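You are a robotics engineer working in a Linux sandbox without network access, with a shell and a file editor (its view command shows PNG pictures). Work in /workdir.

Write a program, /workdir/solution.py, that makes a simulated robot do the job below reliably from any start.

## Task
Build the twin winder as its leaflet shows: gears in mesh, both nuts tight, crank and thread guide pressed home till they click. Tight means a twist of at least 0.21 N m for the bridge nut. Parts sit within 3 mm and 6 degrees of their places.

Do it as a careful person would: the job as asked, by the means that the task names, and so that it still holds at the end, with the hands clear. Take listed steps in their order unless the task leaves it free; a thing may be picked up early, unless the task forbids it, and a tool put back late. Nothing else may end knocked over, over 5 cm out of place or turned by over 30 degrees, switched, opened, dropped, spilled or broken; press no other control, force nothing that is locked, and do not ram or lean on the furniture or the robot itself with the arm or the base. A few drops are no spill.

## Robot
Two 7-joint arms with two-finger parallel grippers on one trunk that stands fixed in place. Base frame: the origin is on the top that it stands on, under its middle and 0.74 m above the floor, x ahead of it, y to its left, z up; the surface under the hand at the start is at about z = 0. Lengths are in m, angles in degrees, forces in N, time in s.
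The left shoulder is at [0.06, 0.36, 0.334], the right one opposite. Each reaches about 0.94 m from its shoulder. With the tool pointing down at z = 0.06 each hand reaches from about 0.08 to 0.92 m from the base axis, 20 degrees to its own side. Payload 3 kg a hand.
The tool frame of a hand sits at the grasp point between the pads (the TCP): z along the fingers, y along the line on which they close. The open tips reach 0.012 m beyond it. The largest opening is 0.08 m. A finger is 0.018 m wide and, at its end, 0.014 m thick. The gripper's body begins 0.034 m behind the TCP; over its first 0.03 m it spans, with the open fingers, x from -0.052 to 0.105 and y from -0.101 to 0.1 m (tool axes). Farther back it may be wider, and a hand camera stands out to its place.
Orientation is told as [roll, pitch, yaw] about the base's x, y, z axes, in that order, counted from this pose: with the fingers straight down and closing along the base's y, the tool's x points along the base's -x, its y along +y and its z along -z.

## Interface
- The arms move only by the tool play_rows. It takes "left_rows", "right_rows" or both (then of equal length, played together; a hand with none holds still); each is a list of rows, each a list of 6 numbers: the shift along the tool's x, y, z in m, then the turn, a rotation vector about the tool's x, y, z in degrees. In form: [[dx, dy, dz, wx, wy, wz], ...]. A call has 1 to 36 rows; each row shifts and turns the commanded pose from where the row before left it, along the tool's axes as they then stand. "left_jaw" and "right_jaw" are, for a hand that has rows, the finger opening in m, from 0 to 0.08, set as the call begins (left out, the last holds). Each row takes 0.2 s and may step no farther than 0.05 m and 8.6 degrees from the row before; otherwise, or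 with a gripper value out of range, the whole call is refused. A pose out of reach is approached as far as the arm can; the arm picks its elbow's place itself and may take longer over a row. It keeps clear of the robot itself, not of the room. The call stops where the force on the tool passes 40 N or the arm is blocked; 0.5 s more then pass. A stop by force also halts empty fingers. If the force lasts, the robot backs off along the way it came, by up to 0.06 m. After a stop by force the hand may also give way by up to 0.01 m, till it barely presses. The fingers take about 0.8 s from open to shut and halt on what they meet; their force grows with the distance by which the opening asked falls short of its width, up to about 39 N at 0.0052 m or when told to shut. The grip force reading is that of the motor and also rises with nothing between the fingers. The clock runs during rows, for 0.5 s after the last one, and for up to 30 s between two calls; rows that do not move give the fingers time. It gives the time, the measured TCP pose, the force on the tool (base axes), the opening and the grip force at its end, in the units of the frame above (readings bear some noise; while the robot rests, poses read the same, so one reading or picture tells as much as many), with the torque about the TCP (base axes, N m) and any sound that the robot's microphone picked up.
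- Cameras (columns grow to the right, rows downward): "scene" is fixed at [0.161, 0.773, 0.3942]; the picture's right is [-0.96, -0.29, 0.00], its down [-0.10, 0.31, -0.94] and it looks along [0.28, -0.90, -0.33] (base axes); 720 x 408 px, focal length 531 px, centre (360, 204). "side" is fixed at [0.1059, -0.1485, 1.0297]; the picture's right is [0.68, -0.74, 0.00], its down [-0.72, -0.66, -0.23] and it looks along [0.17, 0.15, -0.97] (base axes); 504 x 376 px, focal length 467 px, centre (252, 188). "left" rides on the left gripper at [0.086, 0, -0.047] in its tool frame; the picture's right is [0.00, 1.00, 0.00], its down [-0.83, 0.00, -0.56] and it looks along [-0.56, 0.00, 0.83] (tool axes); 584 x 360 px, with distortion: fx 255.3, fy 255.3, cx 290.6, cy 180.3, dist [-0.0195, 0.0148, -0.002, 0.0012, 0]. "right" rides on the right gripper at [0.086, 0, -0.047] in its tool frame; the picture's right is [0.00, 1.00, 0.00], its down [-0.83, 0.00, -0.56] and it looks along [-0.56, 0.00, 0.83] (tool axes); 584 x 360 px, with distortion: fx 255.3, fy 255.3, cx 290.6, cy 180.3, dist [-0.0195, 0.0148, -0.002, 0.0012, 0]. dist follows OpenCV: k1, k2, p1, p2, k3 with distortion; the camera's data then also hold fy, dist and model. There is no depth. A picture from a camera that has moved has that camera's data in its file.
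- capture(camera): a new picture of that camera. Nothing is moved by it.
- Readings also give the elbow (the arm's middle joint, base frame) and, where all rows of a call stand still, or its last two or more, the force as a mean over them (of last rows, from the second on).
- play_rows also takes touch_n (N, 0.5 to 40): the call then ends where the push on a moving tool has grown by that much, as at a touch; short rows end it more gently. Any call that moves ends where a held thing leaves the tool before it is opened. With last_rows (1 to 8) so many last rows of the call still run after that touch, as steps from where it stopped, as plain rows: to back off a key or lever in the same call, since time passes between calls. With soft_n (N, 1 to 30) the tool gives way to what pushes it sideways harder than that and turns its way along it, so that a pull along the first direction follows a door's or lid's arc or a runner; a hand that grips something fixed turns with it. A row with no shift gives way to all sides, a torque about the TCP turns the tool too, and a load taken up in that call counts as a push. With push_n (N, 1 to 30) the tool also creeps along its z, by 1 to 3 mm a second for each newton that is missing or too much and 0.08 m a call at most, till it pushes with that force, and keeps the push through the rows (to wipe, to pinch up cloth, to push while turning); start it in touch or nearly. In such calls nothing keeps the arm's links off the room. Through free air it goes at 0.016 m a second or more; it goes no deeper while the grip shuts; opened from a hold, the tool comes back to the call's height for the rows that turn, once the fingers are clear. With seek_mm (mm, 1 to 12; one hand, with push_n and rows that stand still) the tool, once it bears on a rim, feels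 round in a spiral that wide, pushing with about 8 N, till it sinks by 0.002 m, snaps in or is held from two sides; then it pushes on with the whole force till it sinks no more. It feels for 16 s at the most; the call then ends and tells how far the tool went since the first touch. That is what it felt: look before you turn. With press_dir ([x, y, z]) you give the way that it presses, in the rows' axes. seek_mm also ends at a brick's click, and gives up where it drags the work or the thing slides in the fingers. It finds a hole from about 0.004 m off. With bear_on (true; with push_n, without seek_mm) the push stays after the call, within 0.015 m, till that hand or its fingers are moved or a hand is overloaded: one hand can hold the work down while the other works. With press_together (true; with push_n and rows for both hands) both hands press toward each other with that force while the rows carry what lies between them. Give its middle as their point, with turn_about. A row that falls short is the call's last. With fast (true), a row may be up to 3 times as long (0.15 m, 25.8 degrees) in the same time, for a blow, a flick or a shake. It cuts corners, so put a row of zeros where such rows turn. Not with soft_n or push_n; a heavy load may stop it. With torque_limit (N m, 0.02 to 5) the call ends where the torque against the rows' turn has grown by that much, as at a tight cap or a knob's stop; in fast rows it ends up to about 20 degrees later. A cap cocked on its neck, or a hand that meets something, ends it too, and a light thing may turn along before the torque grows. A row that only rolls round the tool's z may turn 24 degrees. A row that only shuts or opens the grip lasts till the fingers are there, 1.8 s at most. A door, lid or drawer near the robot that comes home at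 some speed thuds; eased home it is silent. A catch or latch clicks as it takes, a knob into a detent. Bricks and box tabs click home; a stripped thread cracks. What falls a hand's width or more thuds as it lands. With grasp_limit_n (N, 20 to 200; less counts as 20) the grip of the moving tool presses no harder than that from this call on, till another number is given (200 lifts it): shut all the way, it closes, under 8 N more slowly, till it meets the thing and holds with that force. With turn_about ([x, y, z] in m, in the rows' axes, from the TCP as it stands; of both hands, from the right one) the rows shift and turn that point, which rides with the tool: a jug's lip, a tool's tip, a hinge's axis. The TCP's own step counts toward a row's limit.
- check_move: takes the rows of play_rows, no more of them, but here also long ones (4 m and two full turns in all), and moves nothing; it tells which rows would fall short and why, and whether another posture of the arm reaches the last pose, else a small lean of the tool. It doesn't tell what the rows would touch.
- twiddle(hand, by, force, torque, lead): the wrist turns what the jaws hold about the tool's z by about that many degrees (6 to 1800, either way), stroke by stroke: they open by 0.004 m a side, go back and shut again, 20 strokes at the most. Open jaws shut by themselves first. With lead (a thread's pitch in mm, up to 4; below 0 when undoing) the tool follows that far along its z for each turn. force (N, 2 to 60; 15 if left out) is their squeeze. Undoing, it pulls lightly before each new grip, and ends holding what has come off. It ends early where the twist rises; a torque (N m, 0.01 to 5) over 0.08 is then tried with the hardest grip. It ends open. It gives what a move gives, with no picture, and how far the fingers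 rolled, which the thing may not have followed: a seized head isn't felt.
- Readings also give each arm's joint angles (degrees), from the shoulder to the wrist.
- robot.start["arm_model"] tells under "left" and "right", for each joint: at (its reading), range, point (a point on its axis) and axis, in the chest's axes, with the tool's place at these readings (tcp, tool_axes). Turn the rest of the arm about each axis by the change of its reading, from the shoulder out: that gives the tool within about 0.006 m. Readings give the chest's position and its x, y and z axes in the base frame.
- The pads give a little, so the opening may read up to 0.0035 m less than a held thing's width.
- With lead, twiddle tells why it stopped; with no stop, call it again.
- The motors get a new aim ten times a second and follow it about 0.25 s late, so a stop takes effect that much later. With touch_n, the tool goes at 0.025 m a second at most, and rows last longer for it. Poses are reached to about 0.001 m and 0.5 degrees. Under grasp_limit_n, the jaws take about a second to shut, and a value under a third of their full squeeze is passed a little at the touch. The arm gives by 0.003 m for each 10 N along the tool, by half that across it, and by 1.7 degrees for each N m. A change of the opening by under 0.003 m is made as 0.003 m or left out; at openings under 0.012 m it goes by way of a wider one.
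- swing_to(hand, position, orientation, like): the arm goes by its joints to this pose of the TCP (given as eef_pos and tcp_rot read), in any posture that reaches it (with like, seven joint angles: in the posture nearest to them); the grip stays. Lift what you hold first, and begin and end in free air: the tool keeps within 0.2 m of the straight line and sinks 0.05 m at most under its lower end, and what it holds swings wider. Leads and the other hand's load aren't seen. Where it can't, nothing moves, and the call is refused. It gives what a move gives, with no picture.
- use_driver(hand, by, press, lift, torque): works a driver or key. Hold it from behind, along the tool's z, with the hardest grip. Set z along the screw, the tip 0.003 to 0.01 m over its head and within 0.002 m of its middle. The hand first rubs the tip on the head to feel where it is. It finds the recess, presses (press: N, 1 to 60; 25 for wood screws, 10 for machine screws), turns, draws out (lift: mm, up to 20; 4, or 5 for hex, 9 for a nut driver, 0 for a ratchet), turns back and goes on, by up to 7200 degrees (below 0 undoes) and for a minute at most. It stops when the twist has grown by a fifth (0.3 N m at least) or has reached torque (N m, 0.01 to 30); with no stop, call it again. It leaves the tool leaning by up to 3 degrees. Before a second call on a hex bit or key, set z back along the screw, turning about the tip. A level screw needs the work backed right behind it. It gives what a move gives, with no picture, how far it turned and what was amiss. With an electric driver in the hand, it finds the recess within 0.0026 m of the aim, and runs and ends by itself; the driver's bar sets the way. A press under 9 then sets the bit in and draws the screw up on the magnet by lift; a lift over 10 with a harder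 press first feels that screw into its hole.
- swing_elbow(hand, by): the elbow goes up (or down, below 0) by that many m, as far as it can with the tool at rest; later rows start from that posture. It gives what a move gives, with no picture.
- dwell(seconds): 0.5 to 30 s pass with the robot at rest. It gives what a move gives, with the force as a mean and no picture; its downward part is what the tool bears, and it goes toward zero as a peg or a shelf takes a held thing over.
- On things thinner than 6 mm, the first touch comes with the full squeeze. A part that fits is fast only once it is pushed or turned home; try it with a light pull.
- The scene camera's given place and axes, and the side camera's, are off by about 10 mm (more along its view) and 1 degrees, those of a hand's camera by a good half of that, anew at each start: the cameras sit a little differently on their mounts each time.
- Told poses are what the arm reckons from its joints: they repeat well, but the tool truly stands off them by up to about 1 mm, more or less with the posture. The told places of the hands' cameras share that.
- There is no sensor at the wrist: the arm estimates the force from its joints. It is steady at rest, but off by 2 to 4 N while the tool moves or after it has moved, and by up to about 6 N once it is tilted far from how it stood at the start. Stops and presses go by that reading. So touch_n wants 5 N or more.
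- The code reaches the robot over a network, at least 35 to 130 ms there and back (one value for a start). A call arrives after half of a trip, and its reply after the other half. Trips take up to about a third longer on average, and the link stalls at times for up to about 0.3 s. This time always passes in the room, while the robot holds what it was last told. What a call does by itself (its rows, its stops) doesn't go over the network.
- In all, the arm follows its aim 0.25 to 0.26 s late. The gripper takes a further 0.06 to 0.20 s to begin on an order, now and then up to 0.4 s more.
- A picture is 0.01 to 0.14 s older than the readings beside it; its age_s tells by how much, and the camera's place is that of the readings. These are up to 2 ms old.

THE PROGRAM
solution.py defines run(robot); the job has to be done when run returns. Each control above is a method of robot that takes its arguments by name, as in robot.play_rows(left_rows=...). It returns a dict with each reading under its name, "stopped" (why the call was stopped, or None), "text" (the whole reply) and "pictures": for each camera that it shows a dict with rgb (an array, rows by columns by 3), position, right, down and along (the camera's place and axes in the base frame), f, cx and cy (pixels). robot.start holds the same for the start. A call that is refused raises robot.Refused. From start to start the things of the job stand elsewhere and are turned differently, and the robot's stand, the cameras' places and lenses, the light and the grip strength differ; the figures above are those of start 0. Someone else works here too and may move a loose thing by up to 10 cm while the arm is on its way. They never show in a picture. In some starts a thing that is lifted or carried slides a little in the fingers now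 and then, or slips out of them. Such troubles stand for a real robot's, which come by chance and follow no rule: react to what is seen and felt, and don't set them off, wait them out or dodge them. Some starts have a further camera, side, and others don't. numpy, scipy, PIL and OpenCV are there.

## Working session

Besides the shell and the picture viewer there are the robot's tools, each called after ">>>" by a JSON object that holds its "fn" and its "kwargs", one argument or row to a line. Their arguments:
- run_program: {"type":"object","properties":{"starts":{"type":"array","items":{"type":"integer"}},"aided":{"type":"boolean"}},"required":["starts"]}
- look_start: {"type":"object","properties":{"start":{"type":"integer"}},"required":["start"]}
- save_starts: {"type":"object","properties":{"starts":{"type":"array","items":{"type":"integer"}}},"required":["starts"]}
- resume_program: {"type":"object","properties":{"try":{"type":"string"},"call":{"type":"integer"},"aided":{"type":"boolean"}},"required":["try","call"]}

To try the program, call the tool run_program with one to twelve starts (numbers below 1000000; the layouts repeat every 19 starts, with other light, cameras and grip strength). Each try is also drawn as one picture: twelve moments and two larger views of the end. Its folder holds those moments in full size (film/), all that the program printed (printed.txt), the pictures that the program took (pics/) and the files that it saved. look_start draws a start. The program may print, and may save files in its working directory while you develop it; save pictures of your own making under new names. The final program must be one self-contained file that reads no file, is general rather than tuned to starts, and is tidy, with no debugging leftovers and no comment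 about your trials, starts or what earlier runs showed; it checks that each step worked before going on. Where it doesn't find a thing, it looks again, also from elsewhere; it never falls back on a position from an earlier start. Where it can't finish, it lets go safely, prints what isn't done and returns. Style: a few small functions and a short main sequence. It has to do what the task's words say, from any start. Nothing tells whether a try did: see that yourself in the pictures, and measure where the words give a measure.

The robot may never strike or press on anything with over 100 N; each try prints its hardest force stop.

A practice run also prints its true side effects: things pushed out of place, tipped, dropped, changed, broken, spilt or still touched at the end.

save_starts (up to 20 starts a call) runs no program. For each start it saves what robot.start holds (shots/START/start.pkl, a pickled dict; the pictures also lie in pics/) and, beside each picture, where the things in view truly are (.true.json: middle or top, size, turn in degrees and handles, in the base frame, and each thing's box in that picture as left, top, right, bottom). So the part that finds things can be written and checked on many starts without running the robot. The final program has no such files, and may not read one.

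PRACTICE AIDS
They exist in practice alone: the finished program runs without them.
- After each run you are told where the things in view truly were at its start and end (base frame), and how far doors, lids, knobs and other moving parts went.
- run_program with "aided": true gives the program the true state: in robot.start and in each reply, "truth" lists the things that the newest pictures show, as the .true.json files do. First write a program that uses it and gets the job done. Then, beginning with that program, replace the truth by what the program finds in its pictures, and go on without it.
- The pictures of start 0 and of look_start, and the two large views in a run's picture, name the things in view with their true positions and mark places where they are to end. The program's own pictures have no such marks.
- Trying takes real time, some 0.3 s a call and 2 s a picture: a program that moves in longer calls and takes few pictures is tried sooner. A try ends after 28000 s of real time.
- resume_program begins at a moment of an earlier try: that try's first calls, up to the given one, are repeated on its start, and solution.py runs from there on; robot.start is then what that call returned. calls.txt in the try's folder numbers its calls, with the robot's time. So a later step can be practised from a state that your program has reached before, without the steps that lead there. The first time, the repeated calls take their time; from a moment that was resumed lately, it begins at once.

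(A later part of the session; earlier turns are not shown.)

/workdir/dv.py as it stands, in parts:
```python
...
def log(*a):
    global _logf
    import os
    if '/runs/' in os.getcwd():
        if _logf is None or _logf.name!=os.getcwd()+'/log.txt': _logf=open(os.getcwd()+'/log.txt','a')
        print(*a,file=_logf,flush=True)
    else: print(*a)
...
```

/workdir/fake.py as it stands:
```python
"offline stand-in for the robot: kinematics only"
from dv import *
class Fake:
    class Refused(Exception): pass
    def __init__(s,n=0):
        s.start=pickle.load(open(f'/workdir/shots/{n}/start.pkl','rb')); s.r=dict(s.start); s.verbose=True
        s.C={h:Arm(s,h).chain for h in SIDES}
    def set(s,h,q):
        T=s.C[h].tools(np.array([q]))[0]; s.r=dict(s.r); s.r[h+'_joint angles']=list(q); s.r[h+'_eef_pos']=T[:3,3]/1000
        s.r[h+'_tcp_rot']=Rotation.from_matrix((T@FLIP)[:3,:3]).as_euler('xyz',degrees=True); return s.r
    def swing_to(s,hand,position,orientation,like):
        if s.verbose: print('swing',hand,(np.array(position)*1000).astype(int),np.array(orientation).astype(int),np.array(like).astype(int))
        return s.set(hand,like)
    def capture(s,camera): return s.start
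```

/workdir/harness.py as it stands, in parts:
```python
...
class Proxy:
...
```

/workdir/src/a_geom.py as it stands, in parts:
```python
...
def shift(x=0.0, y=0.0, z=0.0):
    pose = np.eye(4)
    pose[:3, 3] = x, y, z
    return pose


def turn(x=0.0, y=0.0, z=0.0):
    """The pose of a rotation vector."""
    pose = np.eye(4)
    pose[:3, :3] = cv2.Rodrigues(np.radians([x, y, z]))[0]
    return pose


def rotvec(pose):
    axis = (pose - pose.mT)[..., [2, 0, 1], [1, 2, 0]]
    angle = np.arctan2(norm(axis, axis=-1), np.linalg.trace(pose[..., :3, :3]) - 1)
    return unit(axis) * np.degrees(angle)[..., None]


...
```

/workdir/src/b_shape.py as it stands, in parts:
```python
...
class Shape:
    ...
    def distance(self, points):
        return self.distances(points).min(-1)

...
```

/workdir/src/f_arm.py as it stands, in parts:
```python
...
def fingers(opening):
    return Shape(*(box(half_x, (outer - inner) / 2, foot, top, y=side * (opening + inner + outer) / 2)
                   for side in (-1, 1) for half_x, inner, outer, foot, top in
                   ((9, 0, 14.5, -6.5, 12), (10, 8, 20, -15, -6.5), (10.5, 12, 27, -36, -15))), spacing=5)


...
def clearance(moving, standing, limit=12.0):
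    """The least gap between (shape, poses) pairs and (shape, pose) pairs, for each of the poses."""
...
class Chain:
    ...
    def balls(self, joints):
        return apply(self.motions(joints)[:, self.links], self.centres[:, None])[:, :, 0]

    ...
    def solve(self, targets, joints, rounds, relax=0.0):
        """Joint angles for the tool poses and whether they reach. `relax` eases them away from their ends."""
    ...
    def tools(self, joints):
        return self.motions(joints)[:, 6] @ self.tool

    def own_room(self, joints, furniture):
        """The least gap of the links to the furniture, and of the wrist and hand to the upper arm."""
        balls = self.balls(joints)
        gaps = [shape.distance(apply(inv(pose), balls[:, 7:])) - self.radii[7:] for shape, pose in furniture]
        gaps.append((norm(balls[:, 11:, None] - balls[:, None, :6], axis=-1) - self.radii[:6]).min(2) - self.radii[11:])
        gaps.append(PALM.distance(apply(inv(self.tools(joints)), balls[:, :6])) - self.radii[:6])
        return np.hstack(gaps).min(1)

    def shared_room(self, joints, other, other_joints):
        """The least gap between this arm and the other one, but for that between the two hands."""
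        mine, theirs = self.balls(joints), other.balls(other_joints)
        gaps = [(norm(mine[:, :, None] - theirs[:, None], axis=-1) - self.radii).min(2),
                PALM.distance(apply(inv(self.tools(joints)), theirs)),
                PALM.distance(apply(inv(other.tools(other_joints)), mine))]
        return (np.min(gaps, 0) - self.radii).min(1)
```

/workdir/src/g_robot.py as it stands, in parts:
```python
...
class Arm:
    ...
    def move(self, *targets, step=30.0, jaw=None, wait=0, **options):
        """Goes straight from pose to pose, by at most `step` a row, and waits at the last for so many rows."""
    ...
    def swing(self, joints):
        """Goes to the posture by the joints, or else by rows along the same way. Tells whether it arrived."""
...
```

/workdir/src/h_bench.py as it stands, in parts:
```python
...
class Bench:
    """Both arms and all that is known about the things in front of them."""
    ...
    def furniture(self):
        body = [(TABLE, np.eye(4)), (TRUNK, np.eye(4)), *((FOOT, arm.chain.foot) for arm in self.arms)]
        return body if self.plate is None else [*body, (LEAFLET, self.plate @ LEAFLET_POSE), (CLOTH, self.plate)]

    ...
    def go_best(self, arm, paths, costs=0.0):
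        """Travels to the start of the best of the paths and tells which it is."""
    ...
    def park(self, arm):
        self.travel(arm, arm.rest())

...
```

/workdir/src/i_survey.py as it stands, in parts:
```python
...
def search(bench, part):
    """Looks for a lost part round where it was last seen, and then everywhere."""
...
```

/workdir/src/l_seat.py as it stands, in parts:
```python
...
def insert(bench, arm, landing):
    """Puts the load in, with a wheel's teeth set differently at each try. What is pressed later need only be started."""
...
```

```bash
cd /workdir; ./lg 0 | cut -c1-220 | grep -v "swing . \[\|^ free\|play_ . \[\|jaw"; cat v/plall.txt | grep -v "^-> meet [0-5]\.\| air 0 [0-5]\."
```

```text
/workdir/runs/020_start0
plan red reel [ 247. -396. 0.] 0 seat 0 1.3 left slant 0 0 at [ 0. 0. 41.] 45 [ 76 54 0 58 0 67 -94]
 #323 swing_to REFUSED it found no way there; nothing moved
 by rows [-158. 20. 0. 100. 0. 85. 0.] [-102. 44.2 -71.8 97.9 33.3 94.5 -25. ]
 #327 swing_to REFUSED it found no way there; nothing moved
 by rows [ 76. 54. 0. 58. -0. 68. -95.] [ 48.6 59.9 45.2 60.4 -39.9 73.5 -77.8]
 #329 swing_to REFUSED it found no way there; nothing moved
 by rows [ 76. 54. 0. 58. -0. 68. -95.] [ 43.8 67.8 60.9 58.4 -55.3 79.4 -74.2]
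SETBACK the left arm found no way
plan red reel [ 247. -396. 0.] 0 seat 0 0.8 left slant 0 0 at [ 0. 0. 41.] 45 [ 76 54 0 58 0 67 -94]
 #332 swing_to REFUSED it found no way there; nothing moved
 by rows [ 76. 54. 0. 58. -0. 68. -95.] [ 44.6 67.1 59.3 58.1 -53.8 79.2 -74.7]
 #334 swing_to REFUSED it found no way there; nothing moved
 by rows [ 76. 54. 0. 58. -0. 68. -95.] [ 58.9 58.7 31.9 56.9 -28.7 71.2 -83.9]
 locate 0.69 [ 0.78 -0.03 0. ] [-0. -0. 0.]
 #339 t743.6 w938 play_ l {touch_n: 9} [ 247.2 -396.7 41. ] F [1.0, -0.6, 0.0] gap 44.4 
== CHECKPOINT 341 held red reel
 hand [-0.26 0.2 -0. 0. 0.53 -0. ] 0.68
 plate [-0.07 0.56 -0.19]
 want [377.5 -10.08 66.29]
 #345 t756.1 w964 play_ l {touch_n: 7} [377.6 -10.6 66.2] F [1.4, -1.1, 1.0] gap 31.9 | STOP 20: touch
 height 0.1
 #350 t763.8 w977 play_ l {touch_n: 7} [377.2 -11.2 84.9] F [0.6, -2.0, 0.8] gap 12.8 | STOP 7: touch
 felt 0.1
 #351 t766.2 w1000 play_ l {push_n: 16} [377.2 -11.2 84.9] F [-3.4, 1.2, 17.8] gap 12.8 
 pressed 0.1

== CHECKPOINT 352 done red reel
plan green reel [ 312. -436. 17.] 89 air 0 4.6 left slant 16 82 at [-6. 1. 10.] 38 [ 76 56 -1 56 -13 56 -186]
 #354 swing_to REFUSED it found no way there; nothing moved
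 by rows [ 76. 57. -2. 57. -14. 57. -187.] [ 60. 60.5 28.7 56.1 -43.4 62. -176.8]
 locate 0.81 [-0.5 -0.64 -0.05] [-0.58 0.78 0. ]
 #358 t784.5 w1023 play_ l {touch_n: 9} [ 307. -424.2 21.2] F [0.3, 0.9, 0.8] gap 38.0 left hand out of reach, approached as far as the arm can: row 9 (row 9: the arm would meet the robots body; short by 0.004 m and 0.0 
 hand [-0.03 1.49 -0.01 0. 1.19 -0.16] 0.46
 #362 swing_to REFUSED it found no way there; nothing moved
 by rows [ 29. 12. -1. 135. 67. 85. -75.] [-47.3 49.4 77.8 139.8 28.5 52.5 -50. ]
 locate 0.67 [ 0.43 -1.51 0.26] [0.75 1.54 0. ]
 #368 t806.3 w1060 play_ r {touch_n: 9} [356.6 -24. 220. ] F [1.4, -1.3, 0.1] gap 40.6 
== CHECKPOINT 373 held green reel
 hand [ 1.04 0.1 0. 0.07 1.34 -0.03] 0.5
 plate [-0.45 -0.28 -0.1 ]
 want [375.73 -69.53 68.5 ]
 #377 t824.6 w1097 play_ r {touch_n: 7} [377.5 -69.8 68.8] F [-1.0, 1.1, -0.2] gap 31.0 | STOP 20: touch
 height 1.7
 #378 t828.4 w1127 play_ r {push_n: 8} [377.3 -69.1 67.6] F [0.4, -0.4, 7.4] gap 30.4 
 height 0.5
 #383 t836.1 w1144 play_ r {touch_n: 7} [378.4 -69.3 85.2] F [-0.2, 0.4, 0.4] gap 13.6 | STOP 7: touch
 felt 1.6
 #384 t838.5 w1167 play_ r {push_n: 16} [378.8 -69.2 85.2] F [-2.6, 0.1, 14.9] gap 13.6 
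 pressed 1.6

== CHECKPOINT 385 done green reel
plan red bobbin [ 294. -250. 9.] 0 seat 0 1.3 left slant 0 0 at [-0. 0. 14.] 39 [ 69 28 0 102 0 48 24]
 locate 0.82 [-0.02 0.59 -0.02] [-0. -0. 0.]
 #392 t857.0 w1186 play_ l {touch_n: 9} [ 294.4 -249.9 23. ] F [-0.4, 0.3, 1.9] gap 37.4 
== CHECKPOINT 394 held red bobbin
 hand [-1.18 -0.22 -0. -0.02 -0.24 -0. ] 0.62
 plate [ 0.23 0.5 -0.21]
 want [316.83 -8.92 82.27]
 #398 t866.9 w1219 play_ l {touch_n: 7} [317.3 -9.3 81.5] F [1.1, 0.7, -0.5] gap 23.5 | STOP 11: touch
 height -0.6
 #402 t873.2 w1233 play_ l {touch_n: 7} [317.6 -10.1 92.7] F [0.1, -1.2, 1.0] gap 13.6 | STOP 7: touch
 felt -0.1
 #403 t875.6 w1253 play_ l {push_n: 20} [317.7 -10.9 92.4] F [-1.2, 1.6, 18.7] gap 13.6 
 pressed -0.4

== CHECKPOINT 404 done red bobbin
plan green bobbin [ 186. -315. 7.] 33 seat 0 8.5 left slant 14 45 at [-4. 0. 15.] 39 [ 72 29 5 103 14 39 -102]
 locate 0.76 [-0.31 0.59 0.14] [-0.51 -2.62 0. ]
 #410 t885.4 w1266 play_ l {touch_n: 9} [ 187.1 -307.9 98.1] F [-0.1, -0.4, 0.1] gap 38.6 left hand out of reach, approached as far as the arm can: row 2 (row 2: the arm would meet the robots body; short by 0.004 m and 1
SETBACK the green bobbin is not in the fingers
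 #414 swing_to REFUSED it found no way there; nothing moved
 by rows [ 78. 32. -0. 96. -7. 52. -78.] [ 63.1 26.4 17.2 95.2 -17.9 61.1 -72.5]
 #416 swing_to REFUSED it found no way there; nothing moved
 by rows [ 78. 32. -0. 96. -7. 52. -78.] [ 66.3 32.9 12.8 96.2 -15.8 53.4 -73.1]
found green bobbin [ 185.44 -314.54 6.79 -50.11 0.98 172.65] 0.8341007535806113
plan green bobbin [ 185. -315. 7.] 32 seat 0 8.4 left slant 15 45 at [-4. -0. 15.] 39 [ 71 29 5 102 16 41 -104]
 locate 0.77 [ 0.01 0.09 -0.07] [-0.85 -1.12 0. ]
 #432 t914.1 w1295 play_ l {touch_n: 9} [ 187.5 -306.6 95.8] F [-1.4, -0.7, 1.0] gap 38.9 left hand out of reach, approached as far as the arm can: row 1 (row 1: the arm would meet the robots body; short by 0.003 m and 1
SETBACK the green bobbin is not in the fingers
plan crank [ 457. -317. 19.] 88 air 0 8.3 left slant 24 112 at [13. 9. 10.] 61 [ 49 49 8 72 20 48 -62]
 locate 0.66 [0.14 0.8 0.26] [ 3.15 -0.29 0.72]
 #439 t928.7 w1312 play_ l {touch_n: 9} [ 467.4 -330. 27. ] F [-2.1, 0.8, 1.1] gap 61.2 
 hand [ 0.53 -0.32 -0.01 -0.1 -0.49 0.54] 0.31
 locate 0.65 [-0.51 -1.23 0.18] [2.08 0.13 0.34]
 #449 t946.8 w1347 play_ r {touch_n: 9} [328.9 -9.8 222.9] F [1.1, 0.7, -1.4] gap 30.4 
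== CHECKPOINT 453 held crank
 #454 swing_to REFUSED it found no way there; nothing moved
 by rows [ 57. -0. 0. 148. 1. 25. -4.] [ 39.5 -0.5 17.2 148.4 1.8 24.5 -4.9]
 hand [ 0.79 -0.05 0. -0.04 -0.29 0.03] 0.33
 plate [0.08 0.14 0.01]
 want [317.03 32.29 105.51]
 #457 t962.1 w1379 play_ r {touch_n: 7} [318.7 33.4 108.6] F [0.4, 1.3, -0.1] gap 18.6 | STOP 8: touch
 height 4.5
 #458 t964.9 w1402 play_ r {push_n: 8} [318.4 33.9 108.3] F [-0.3, 0.9, 9.3] gap 18.6 
 height 4.2
 #459 t967.8 w1426 play_ r {push_n: 30} [321. 35. 106.6] F [-0.6, -3.7, 28.6] gap 18.8 heard: snap | 
 height 2.5
 #464 t977.0 w1450 play_ r {touch_n: 7} [318.6 33.2 113.6] F [-0.7, 0.5, 0.6] gap 0.0 | STOP 8: touch
 felt 3.0
 #465 t979.3 w1466 play_ r {push_n: 30} [319.8 35.2 113.3] F [-3.1, -2.0, 29.7] gap 0.0 
 pressed 2.7
snap
== CHECKPOINT 466 done crank
start 1
crank [412 -359 18] 88 air 0 8.6 left slant 24 112 at [13 9 10] 61 [62 43 0 85 1 27 3]
24
start 3
crank [405 -363 19] 86 air 0 10.7 left slant 11 97 at [13 9 11] 61 [67 49 -2 68 -9 55 -90]
24
start 4
green bobbin [184 -317 3] 30 seat 0 9.0 left slant 17 44 at [5 1 17] 39 [70 30 6 101 18 42 -105]
crank [545 -297 9] 91 mat 0 15.1 right slant 2 2 at [-0 -6 5] 25 [9 3 -1 140 -3 34 -60]
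crank [353 289 19] 91 mat 0 14.9 right slant 2 2 at [-0 -6 5] 25 [66 37 0 87 -2 54 -48]
crank [343 278 19] 91 air 0 6.9 right slant 20 112 at [14 -8 10] 61 [58 42 3 79 19 64 -109]
28
start 5
bush [248 101 9] 0 mat 0 19.8 right slant 29 29 at [0 1 23] 23 [65 23 5 109 -10 77 -190]
FAIL the spacer is out of reach [165 -452 9] 0 64 1
crank [359 -471 20] 90 air 0 7.5 right slant 21 112 at [13 8 10] 61 [-18 -17 -11 161 16 50 -151]
24
start 6
crank [517 -267 9] 89 seat 0 18.0 left slant 44 45 at [32 8 23] 28 [90 42 -38 104 -28 4 -110]
19
start 7
crank [379 -343 13] 117 air 0 7.1 left slant 8 119 at [15 8 7] 61 [68 52 -2 61 -7 64 10]
19
start 8
crank [433 -312 19] 90 air 0 7.0 left slant 22 112 at [13 8 10] 61 [72 43 -10 80 -18 50 89]
21
start 9
19
start 10
crank [428 -336 20] 89 air 0 7.0 right slant 23 112 at [13 8 10] 61 [-6 -1 5 144 6 60 -185]
21
start 11
bush [115 222 9] 95 mat 0 20.6 right slant 35 35 at [9 2 19] 30 [65 25 7 108 34 62 50]
crank [390 -356 19] 90 mat 0 14.8 left slant 2 2 at [-0 6 5] 25 [64 53 0 59 0 64 22]
crank [237 -256 19] 90 air 0 10.2 left slant 14 105 at [13 9 10] 61 [70 22 1 117 2 26 -2]
30
start 12
crank [388 -411 2] 50 seat 0 11.8 left slant 42 7 at [30 -5 28] 28 [52 44 10 94 -26 0 -182]
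23
start 13
bush [26 156 -0] 0 seat 0 9.0 right slant 7 7 at [0 -0 24] 30 [9 44 81 134 -57 47 -179]
FAIL the guide is out of reach [312 -256 14] 83 0 1
crank [393 -245 19] 91 air 0 12.3 right slant 7 97 at [13 8 11] 54 [17 -13 -1 158 0 42 -28]
-> meet 8.6 30 [1 -1 16] [-59 72 81 158 0 21 -187] [-75 81 79 156 -19 38 -132] 0
27
start 14
crank [494 -292 20] 94 mat 0 15.1 right slant 6 6 at [-2 5 5] 25 [6 0 0 145 6 40 -8]
crank [329 278 28] 94 air 0 11.9 left slant 26 90 at [-2 2 6] 25 [17 -13 8 157 -13 59 -32]
-> meet 6.0 22 [1 -1 13] [32 3 -1 145 81 70 -186] [25 0 -7 145 70 78 -102] 1
26
```

```bash
cd /workdir && ./lg 0 | grep "out of reach\|by rows\|REFUSED" | cut -c1-520; grep -c . runs/020_start0/log.txt; python3 -c "
import cv2,numpy as np,glob
f=sorted(glob.glob('runs/020_start0/m*.jpg')); print(f[-4:])
cv2.imwrite('v/a.png',np.hstack([cv2.imread(x)[230:700,380:800] for x in f[-3:]]))"
```

```text
 #323 swing_to REFUSED it found no way there; nothing moved
 by rows [-158. 20. 0. 100. 0. 85. 0.] [-102. 44.2 -71.8 97.9 33.3 94.5 -25. ]
 #327 swing_to REFUSED it found no way there; nothing moved
 #327 t703.7 w902 play_ l [ 280.7 -378.8 187.1] F [0.6, -1.0, -0.6] gap 16.5 left hand out of reach, approached as far as the arm can: row 35 (row 35: the arm would meet the other arm; short by 0.01 m and 1.0 degrees) | 
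 by rows [ 76. 54. 0. 58. -0. 68. -95.] [ 48.6 59.9 45.2 60.4 -39.9 73.5 -77.8]
 #329 swing_to REFUSED it found no way there; nothing moved
 #329 t717.4 w913 play_ l [ 275.4 -381.3 185. ] F [-0.1, -1.9, 0.2] gap 16.5 left hand out of reach, approached as far as the arm can: row 36 (row 36: the arm would meet the other arm; short by 0.011 m and 1.0 degrees) | 
 #330 t718.2 w914 play_ l [ 274.3 -381.4 183.9] F [-0.4, -1.8, -0.8] gap 16.5 left hand out of reach, approached as far as the arm can: row 1 (row 1: the arm would meet the other arm; short by 0.021 m and 2.0 degrees) | 
 by rows [ 76. 54. 0. 58. -0. 68. -95.] [ 43.8 67.8 60.9 58.4 -55.3 79.4 -74.2]
 #332 swing_to REFUSED it found no way there; nothing moved
 by rows [ 76. 54. 0. 58. -0. 68. -95.] [ 44.6 67.1 59.3 58.1 -53.8 79.2 -74.7]
 #334 swing_to REFUSED it found no way there; nothing moved
 by rows [ 76. 54. 0. 58. -0. 68. -95.] [ 58.9 58.7 31.9 56.9 -28.7 71.2 -83.9]
 #354 swing_to REFUSED it found no way there; nothing moved
 by rows [ 76. 57. -2. 57. -14. 57. -187.] [ 60. 60.5 28.7 56.1 -43.4 62. -176.8]
 #358 t784.5 w1023 play_ l {touch_n: 9} [ 307. -424.2 21.2] F [0.3, 0.9, 0.8] gap 38.0 left hand out of reach, approached as far as the arm can: row 9 (row 9: the arm would meet the robots body; short by 0.004 m and 0.0 degrees) | 
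 #362 swing_to REFUSED it found no way there; nothing moved
 by rows [ 29. 12. -1. 135. 67. 85. -75.] [-47.3 49.4 77.8 139.8 28.5 52.5 -50. ]
 #408 t884.3 w1265 play_ l {left_jaw: 0.039} [ 186.8 -307.6 99. ] F [-0.6, -0.4, 0.9] gap 38.6 left hand out of reach, approached as far as the arm can: row 3 (row 3: the arm would meet the robots body; short by 0.012 m and 0.0 degrees) | 
 #410 t885.4 w1266 play_ l {touch_n: 9} [ 187.1 -307.9 98.1] F [-0.1, -0.4, 0.1] gap 38.6 left hand out of reach, approached as far as the arm can: row 2 (row 2: the arm would meet the robots body; short by 0.004 m and 1.0 degrees) | 
 #414 swing_to REFUSED it found no way there; nothing moved
 by rows [ 78. 32. -0. 96. -7. 52. -78.] [ 63.1 26.4 17.2 95.2 -17.9 61.1 -72.5]
 #416 swing_to REFUSED it found no way there; nothing moved
 by rows [ 78. 32. -0. 96. -7. 52. -78.] [ 66.3 32.9 12.8 96.2 -15.8 53.4 -73.1]
 #430 t913.1 w1294 play_ l {left_jaw: 0.039} [ 187.4 -306.7 96.6] F [-1.6, -1.1, 1.4] gap 38.9 left hand out of reach, approached as far as the arm can: row 3 (row 3: the arm would meet the robots body; short by 0.01 m and 0.0 degrees) | 
 #432 t914.1 w1295 play_ l {touch_n: 9} [ 187.5 -306.6 95.8] F [-1.4, -0.7, 1.0] gap 38.9 left hand out of reach, approached as far as the arm can: row 1 (row 1: the arm would meet the robots body; short by 0.003 m and 1.0 degrees) | 
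 #454 swing_to REFUSED it found no way there; nothing moved
 by rows [ 57. -0. 0. 148. 1. 25. -4.] [ 39.5 -0.5 17.2 148.4 1.8 24.5 -4.9]
228
['runs/020_start0/m431.jpg', 'runs/020_start0/m438.jpg', 'runs/020_start0/m448.jpg', 'runs/020_start0/m456.jpg']
```

View /workdir/v/a.png

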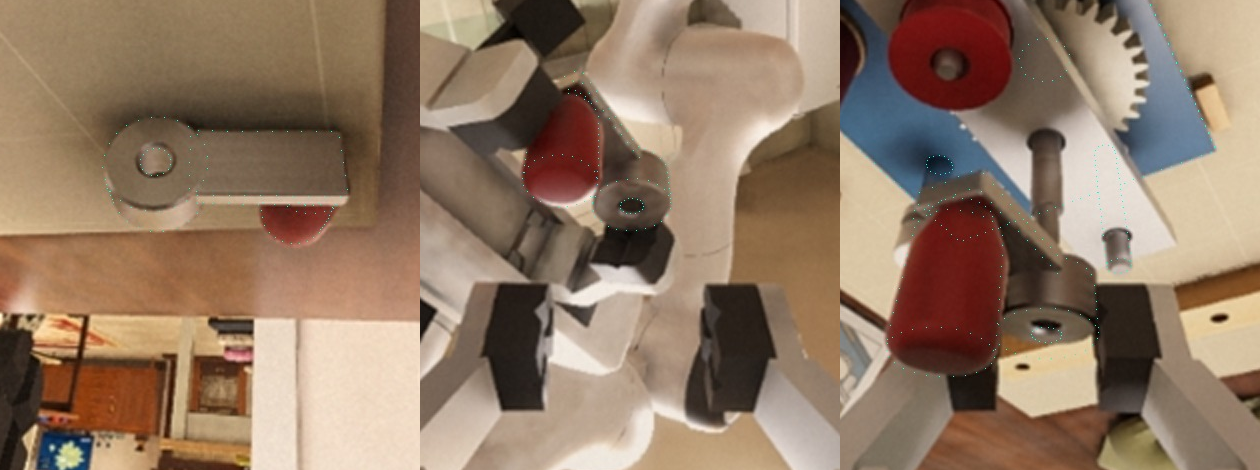

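```bash
cd /workdir && cp solution.py s_test3.py && cat > solution.py <<'E'
import sys
sys.path.insert(0,'/workdir')
from harness import *
def chk(robot,A,targets):
    rows=[]
    for s,e in itertools.pairwise([A.aim,*targets]):
        w=inv(s)@e; rows.append([*w[:3,3]/1000,*rotvec(w)])
    return robot.check_move(**{A.side+'_rows':np.array(rows).tolist()})
def run(robot):
    b=Bench(Proxy(robot)); A,B=b.arms; out=[]
    b.park(B); B.swing(np.r_[-115,REST[1:]]); B.swing(np.r_[-158,REST[1:]])
    for yaw in (-150,-60,30,110):
        T=shift(400,-100,200)@turn(z=yaw)@FLIP
        b.go_best(A,T[None,None]); A.move(A.aim,jaw=30)
        for name,c,bs in (('other',(60,-360),(-25,15,55)),('trunk',(0,0),(-45,0,45)),('own',(60,360),(-75,-30))):
            for be in bs:
                res=[]
                for z in (25,100,175):
                    rs=np.arange(340,60,-8)
                    ts=[shift(c[0]+r*np.cos(np.radians(be)),c[1]+r*np.sin(np.radians(be)),z)@turn(z=yaw)@FLIP for r in rs]
                    t=time.time(); r=chk(robot,A,ts); m=re.search(r'row (\d+): ([^;]*);',r['text'])
                    if not out: log(r,time.time()-t)
                    out.append((yaw,name,be,z,r['text']))
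                    res.append((int(rs[int(m.group(1))-1]),m.group(2)[-14:]) if m else r['text'][:60])
                log('PROBE',yaw,name,be,res)
    pickle.dump(out,open('probe.pkl','wb'))
E
```

```text
(no output)
```

>>> {"fn": "run_program", "kwargs": {
  "starts": [0]
}}

```text
start 0: the program ran to its end; ended at 33 s after 107 calls; force stops 0; side effects: none; picture: runs/021_start0/film.png
truly, at the start (base frame, m): brass bush middle [0.237, 0.097, 0.018], turned -170.0 degrees; brass bush middle [0.356, 0.144, 0.018], turned -28.0 degrees; brass bush middle [0.49, 0.182, 0.018], turned -140.0 degrees; brass bush middle [0.431, 0.164, 0.018], turned 70.0 degrees; big gear middle [0.151, 0.09, 0.04], turned 75.0 degrees; spindle gear middle [0.15, 0.214, 0.01], turned 135.0 degrees; idler gear middle [0.306, 0.302, 0.034], turned 12.0 degrees; spindle gear middle [0.505, 0.267, 0.033], turned -168.0 degrees; bridge bar middle [0.465, -0.02, 0.023], turned -90.0 degrees; spacer tube middle [0.239, -0.09, 0.025], turned 31.0 degrees; red thread bobbin middle [0.295, -0.25, 0.016], turned -90.0 degrees; red thread reel middle [0.248, -0.396, 0.024], turned 43.0 degrees; spacer tube middle [0.295, -0.185, 0.025], turned -90.0 degrees; green thread bobbin middle [0.184, -0.314, 0.012], turned 102.0 degrees; green thread reel middle [0.312, -0.412, 0.015], turned -177.0 degrees; bridge nut middle [0.344, -0.208, 0.016], turned 41.0 degrees
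truly, at the end (base frame, m): brass bush middle [0.237, 0.097, 0.018], turned -170.0 degrees; brass bush middle [0.356, 0.144, 0.018], turned -28.0 degrees; brass bush middle [0.49, 0.182, 0.018], turned -140.0 degrees; brass bush middle [0.431, 0.164, 0.018], turned 70.0 degrees; big gear middle [0.151, 0.09, 0.04], turned 75.0 degrees; spindle gear middle [0.15, 0.214, 0.01], turned 135.0 degrees; idler gear middle [0.306, 0.302, 0.034], turned 12.0 degrees; spindle gear middle [0.505, 0.267, 0.033], turned -168.0 degrees; bridge bar middle [0.465, -0.02, 0.023], turned -90.0 degrees; spacer tube middle [0.239, -0.09, 0.025], turned 31.0 degrees; red thread bobbin middle [0.295, -0.25, 0.016], turned -90.0 degrees; red thread reel middle [0.248, -0.396, 0.024], turned 43.0 degrees; spacer tube middle [0.295, -0.185, 0.025], turned -90.0 degrees; green thread bobbin middle [0.184, -0.314, 0.012], turned 102.0 degrees; green thread reel middle [0.312, -0.412, 0.015], turned -177.0 degrees; bridge nut middle [0.344, -0.208, 0.016], turned 41.0 degrees
```

```bash
cd /workdir; ./lg 0 | grep -v "^ #" | cut -c1-900
```

```text
/workdir/runs/021_start0
{stopped: None, text: left hand would fall short: row 1, 2, 3, 4, 5, 6, 7, 8, 9, 10, 11, 12, 13, 14, 15, 16, 17, 18, 19, 20, 21, 22, 23, 24, 25, 26, 27, 28, 29, 30, 31, 32, 33, 34, 35 (row 1: the arm is stretched; short by 0.134 m and 0.0 degrees; no clear posture reaches the last pose from here), left hand would fall short: row 1, 2, 3, 4, 5, 6, 7, 8, 9, 10, 11, 12, 13, 14, 15, 16, 17, 18, 19, 20, 21, 22, 23, 24, 25, 26, 27, 28, 29, 30, 31, 32, 33, 34, 35 (row 1: the arm is stretched; short by 0.134 m and 0.0 degrees; no clear posture reaches the last pose from here), pictures: {}} 0.6519296169281006
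PROBE -150 other -25 [(340, m is stretched), (340, m is stretched), (340, m is stretched)]
PROBE -150 other 15 [(156, "e robots body"), (156, "e robots body"), (116,  the other arm)]
PROBE -150 other 55 [(156, "e robots body"), (156, "e robots body"), (140,  the other arm)]
PROBE -150 trunk -45 [(124, "e robots body"), (100, "e robots body"), every row is in reach]
PROBE -150 trunk 0 [(76, "e robots body"), every row is in reach, every row is in reach]
PROBE -150 trunk 45 [(132, "e robots body"), (340,  the shoulder)), (340, "e robots body")]
PROBE -150 own -75 [(196, "e robots body"), (252,  the shoulder)), (244,  the shoulder))]
PROBE -150 own -30 [(188, "e robots body"), (252,  the shoulder)), (244,  the shoulder))]
PROBE -60 other -25 [(340, m is stretched), (340, m is stretched), (340, m is stretched)]
PROBE -60 other 15 [(196, "e robots body"), (196, "e robots body"), (164,  the other arm)]
PROBE -60 other 55 [(188, "e robots body"), (188, "e robots body"), (196,  the other arm)]
PROBE -60 trunk -45 [(132, "e robots body"), (84, "e robots body"), every row is in reach]
PROBE -60 trunk 0 [(92, "e robots body"), every row is in reach, every row is in reach]
PROBE -60 trunk 45 [(284, "e robots body"), (340,  the shoulder)), (340, "e robots body")]
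PROBE -60 own -75 [(204, "e robots body"), (252,  the shoulder)), (244,  the shoulder))]
PROBE -60 own -30 [(188, "e robots body"), (252,  the shoulder)), (244,  the shoulder))]
PROBE 30 other -25 [(340, m is stretched), (340, m is stretched), (340, m is stretched)]
PROBE 30 other 15 [(204, "e robots body"), (188, "e robots body"), (164,  the other arm)]
PROBE 30 other 55 [(196, "e robots body"), (188, "e robots body"), (180,  the other arm)]
PROBE 30 trunk -45 [(316, "e robots body"), (140, "e robots body"), (124, "e robots body")]
PROBE 30 trunk 0 [(84, "e robots body"), every row is in reach, every row is in reach]
PROBE 30 trunk 45 [(132, "e robots body"), (340,  the shoulder)), (340, "e robots body")]
PROBE 30 own -75 [(204,  the shoulder)), (252,  the shoulder)), (244,  the shoulder))]
PROBE 30 own -30 [(188, "e robots body"), (252,  the shoulder)), (244,  the shoulder))]
PROBE 110 other -25 [(340, m is stretched), (340, m is stretched), (340, m is stretched)]
PROBE 110 other 15 [(196, "e robots body"), (196, "e robots body"), (164,  the other arm)]
PROBE 110 other 55 [(180, "e robots body"), (180, "e robots body"), (180,  the other arm)]
PROBE 110 trunk -45 [(84, "e robots body"), every row is in reach, every row is in reach]
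PROBE 110 trunk 0 [(116, "e robots body"), (92, "e robots body"), (76, "e robots body")]
PROBE 110 trunk 45 [(340, "e robots body"), (340,  the shoulder)), (340, "e robots body")]
PROBE 110 own -75 [(148, "e robots body"), (276,  the shoulder)), (268,  the shoulder))]
PROBE 110 own -30 [(164, "e robots body"), (276, "e robots body"), (260, "e robots body")]
```

```bash
cd /workdir && export OMP_NUM_THREADS=1 OPENBLAS_NUM_THREADS=1 && cat > t19.py <<'E'
from fake import *
b=Bench(Fake(0)); A,B=b.arms
def rep(q,pos=None):
    q=np.array([q],float); T=A.chain.tools(q)
    if pos: T[0,:3,3]=pos; q,_=A.chain.solve(T,q,20)
    print(q[0].round(),'tool',T[0,:3,3].round(),'x',T[0,:3,0],'z',T[0,:3,2])
    print('  palm-foot',clearance([(PALM,T)],[(FOOT,B.chain.foot)],200.),'fing',clearance([(fingers(38),T)],[(FOOT,B.chain.foot)],200.),'own',A.chain.own_room(q,b.furniture()[1:]),'shared',A.chain.shared_room(q,B.chain,np.array([[-102,44.2,-71.8,97.9,33.3,94.5,-25]])))
rep([60,60.5,28.7,56.1,-43.4,62,-176.8],(307,-424,21))
rep([72,29,5,103,14,39,-102],(187,-307.6,97))
rep([48.6,59.9,45.2,60.4,-39.9,73.5,-77.8])
rep([76,54,0,58,0,68,-95]); rep([76,57,-2,57,-14,57,-187]); rep([78,32,0,96,-7,52,-78]); print('ok'); rep([58,54,20,64,-15,49,-190]); rep([72,29,5,103,14,39,-102]); rep([58.9,58.7,31.9,56.9,-28.7,71.2,-83.9])
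for yaw,be,rs in ((-150,15,(156,156,116)),(-150,55,(156,156,140)),(-60,15,(196,196,164)),(-60,55,(188,188,196)),(30,15,(204,188,164)),(30,55,(196,188,180)),(110,15,(196,196,164)),(110,55,(180,180,180))):
    T=np.array([shift(60+r*np.cos(np.radians(be)),-360+r*np.sin(np.radians(be)),z)@turn(z=yaw)@FLIP for r,z in zip(rs,(25,100,175))])
    print(yaw,be,'foot dir in tool',(inv(T[0])@B.chain.foot)[:2,3].round(),clearance([(PALM,T)],[(FOOT,B.chain.foot)],200.))
E
python3 t19.py; ./lg 0 020 | sed -n '/^plan green reel/,/#360/p' | cut -c1-330
```

```text
[  64.   79.   25.   43.  -46.   55. -177.] tool [ 307. -424.   21.] x [ 0.   -0.99  0.12] z [ 0.27 -0.11 -0.96]
  palm-foot [42.] fing [124.06] own [71.26] shared [7.11]
[  73.   37.    6.  105.   15.   29. -104.] tool [ 187. -308.   97.] x [ 0.96  0.19 -0.19] z [-0.15 -0.21 -0.97]
  palm-foot [16.63] fing [48.08] own [32.82] shared [-6.]
[ 49.  60.  45.  60. -40.  74. -78.] tool [ 281. -379.  188.] x [0.97 0.23 0.  ] z [ 0. -0. -1.]
  palm-foot [98.41] fing [132.49] own [132.41] shared [11.8]
[ 76.  54.   0.  58.   0.  68. -95.] tool [ 249. -396.  178.] x [ 0.99  0.16 -0.  ] z [-0.  0. -1.]
  palm-foot [68.14] fing [101.18] own [38.41] shared [-19.8]
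[  76.   57.   -2.   57.  -14.   57. -187.] tool [ 307. -418.  170.] x [ 0.01 -0.99  0.11] z [ 0.27 -0.1  -0.96]
  palm-foot [54.33] fing [130.7] own [42.89] shared [5.98]
[ 78.  32.   0.  96.  -7.  52. -78.] tool [ 215. -302.  180.] x [0.94 0.34 0.09] z [ 0.09  0.02 -1.  ]
  palm-foot [34.96] fing [85.24] own [34.33] shared [-44.71]
ok
[  58.   54.   20.   64.  -15.   49. -190.] tool [ 326. -416.  189.] x [ 0.06 -0.96  0.28] z [ 0.02 -0.27 -0.96]
  palm-foot [99.14] fing [158.38] own [104.23] shared [27.13]
[  72.   29.    5.  103.   14.   39. -102.] tool [ 201. -312.  187.] x [ 0.96  0.19 -0.19] z [-0.15 -0.21 -0.97]
  palm-foot [42.24] fing [71.15] own [48.77] shared [-25.58]
[ 59.  59.  32.  57. -29.  71. -84.] tool [ 248. -396.  175.] x [0.99 0.16 0.  ] z [ 0.  0. -1.]
  palm-foot [65.62] fing [99.33] own [91.4] shared [-21.68]
-150 15 foot dir in tool [-150.  -40.] [10.96 24.96 -0.79]
-150 55 foot dir in tool [-141.   66.] [-1.63 12.37 25.  ]
-60 15 foot dir in tool [  51. -189.] [13.3  17.26 -4.64]
-60 55 foot dir in tool [ -80. -170.] [ 6.84 15.45 32.58]
30 15 foot dir in tool [197.  53.] [18.26  2.8  -5.82]
30 55 foot dir in tool [177. -83.] [18.71 13.82 20.41]
110 15 foot dir in tool [-17. 195.] [15.14 16.94 -2.6 ]
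110 55 foot dir in tool [103. 147.] [10.09 16.25 25.96]
plan green reel [ 312. -436. 17.] 89 air 0 4.6 left slant 16 82 at [-6. 1. 10.] 38 [ 76 56 -1 56 -13 56 -186]
 #353 t771.8 w1011 swing r [-451.3 -566.3 257.3] F [0.7, 0.8, 0.3] gap 0.0 
 #354 swing_to REFUSED it found no way there; nothing moved
 #354 t779.6 w1017 play_ l [ 299.4 -420.1 168.7] F [-0.6, 0.5, -0.8] gap 12.8 
 by rows [ 76. 57. -2. 57. -14. 57. -187.] [ 60. 60.5 28.7 56.1 -43.4 62. -176.8]
 #356 t781.2 w1020 play_ l {left_jaw: 0.038} [ 299.1 -419.6 52.6] F [-1.1, 0.7, 1.4] gap 38.0 
 locate 0.81 [-0.5 -0.64 -0.05] [-0.58 0.78 0. ]
 #358 t784.5 w1023 play_ l {touch_n: 9} [ 307. -424.2 21.2] F [0.3, 0.9, 0.8] gap 38.0 left hand out of reach, approached as far as the arm can: row 9 (row 9: the arm would meet the robots body; short by 0.004 m and 0.0 degrees) | 
 #359 t786.1 w1025 play_ l {left_jaw: 0.0} [ 308. -424.1 20.7] F [0.1, 1.5, 1.8] gap 30.7 
 #360 t788.4 w1029 play_ l [ 307.4 -423.9 172.8] F [-0.7, 0.5, -2.7] gap 30.7 
```

```bash
cd /workdir && export OMP_NUM_THREADS=1 OPENBLAS_NUM_THREADS=1 && cat > t19.py <<'E'
from fake import *
b=Bench(Fake(0)); A,B=b.arms; qb=np.array([[-158,20,0,100,0,85,0.]])
def rep(q,pos=None):
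    q=np.array([q],float); T=A.chain.tools(q)
    if pos: T[0,:3,3]=pos; q,_=A.chain.solve(T,q,20)
    bl=A.chain.balls(q)[0]; r=A.chain.radii
    d=TRUNK.distance(bl)-r; e=FOOT.distance(bl-B.chain.foot[:3,3])-r; f=norm(bl[:,None]-B.chain.balls(qb)[0],axis=-1)-r[:,None]-r
    print(q[0].round(),'trunk',d.argmin(),d.min().round(),bl[d.argmin()].round(),'foot',e.argmin(),e.min().round(),'arm',np.unravel_index(f.argmin(),f.shape),f.min().round(),A.chain.shared_room(q,B.chain,qb))
rep([60,60.5,28.7,56.1,-43.4,62,-176.8],(307,-424,21))
rep([76,54,0,58,0,68,-95]); rep([76,57,-2,57,-14,57,-187]); rep([78,32,0,96,-7,52,-78]); print('ok'); rep([58,54,20,64,-15,49,-190]); rep([72,29,5,103,14,39,-102]); rep([69,28,0,102,0,48,24]);rep([67,43,-2,77,2,59,88]); print('rows'); rep([58.9,58.7,31.9,56.9,-28.7,71.2,-83.9]); rep([66.3,32.9,12.8,96.2,-15.8,53.4,-73.1])
E
python3 t19.py | sed 's/np.int64//g'; python3 -c "
import cv2
a=cv2.imread('runs/020_start0/film.png'); print(a.shape); cv2.imwrite('v/a.png',a[610:,:640])"; ls runs/020_start0/film runs/020_start0/pics | head -30 | tr '\n' ' '
```

```text
[  64.   79.   25.   43.  -46.   55. -177.] trunk 7 83.0 [125.  35. 346.] foot 15 71.0 arm ((15), (2)) 56.0 [43.54]
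[ 76.  54.   0.  58.   0.  68. -95.] trunk 7 38.0 [ 80.  52. 453.] foot 16 105.0 arm ((16), (2)) 45.0 [29.81]
[  76.   57.   -2.   57.  -14.   57. -187.] trunk 7 43.0 [ 85.  46. 435.] foot 14 107.0 arm ((15), (2)) 53.0 [39.91]
[ 78.  32.   0.  96.  -7.  52. -78.] trunk 7 34.0 [ 56. 116. 558.] foot 16 73.0 arm ((16), (1)) 30.0 [11.83]
ok
[  58.   54.   20.   64.  -15.   49. -190.] trunk 7 104.0 [146.  72. 472.] foot 16 169.0 arm ((16), (2)) 123.0 [68.23]
[  72.   29.    5.  103.   14.   39. -102.] trunk 7 49.0 [ 69. 131. 573.] foot 16 102.0 arm ((16), (1)) 67.0 [25.05]
[ 69.  28.   0. 102.   0.  48.  24.] trunk 7 52.0 [ 88. 134. 574.] foot 16 167.0 arm ((16), (1)) 139.0 [60.72]
[67. 43. -2. 77.  2. 59. 88.] trunk 7 79.0 [121.  84. 508.] foot 16 212.0 arm ((16), (2)) 182.0 [109.87]
rows
[ 59.  59.  32.  57. -29.  71. -84.] trunk 7 91.0 [133.  64. 463.] foot 16 102.0 arm ((16), (2)) 43.0 [28.1]
[ 66.  33.  13.  96. -16.  53. -73.] trunk 7 44.0 [ 86. 121. 562.] foot 16 75.0 arm ((16), (1)) 38.0 [21.1]
(1000, 1280, 3)
runs/020_start0/film: 00_374s.png 01_394s.png 02_438s.png 03_463s.png 04_588s.png 05_621s.png 06_690s.png 07_729s.png 08_809s.png 09_853s.png 10_947s.png 11_981s.png  runs/020_start0/pics: 392_left.json 392_left.png 394_left.json 394_left.png 400_left.json 400_left.png 413_left.json 413_left.png 415_left.json 415_left.png 419_left.json 419_left.png 423_left.json 423_left.png 424_right.json 
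```

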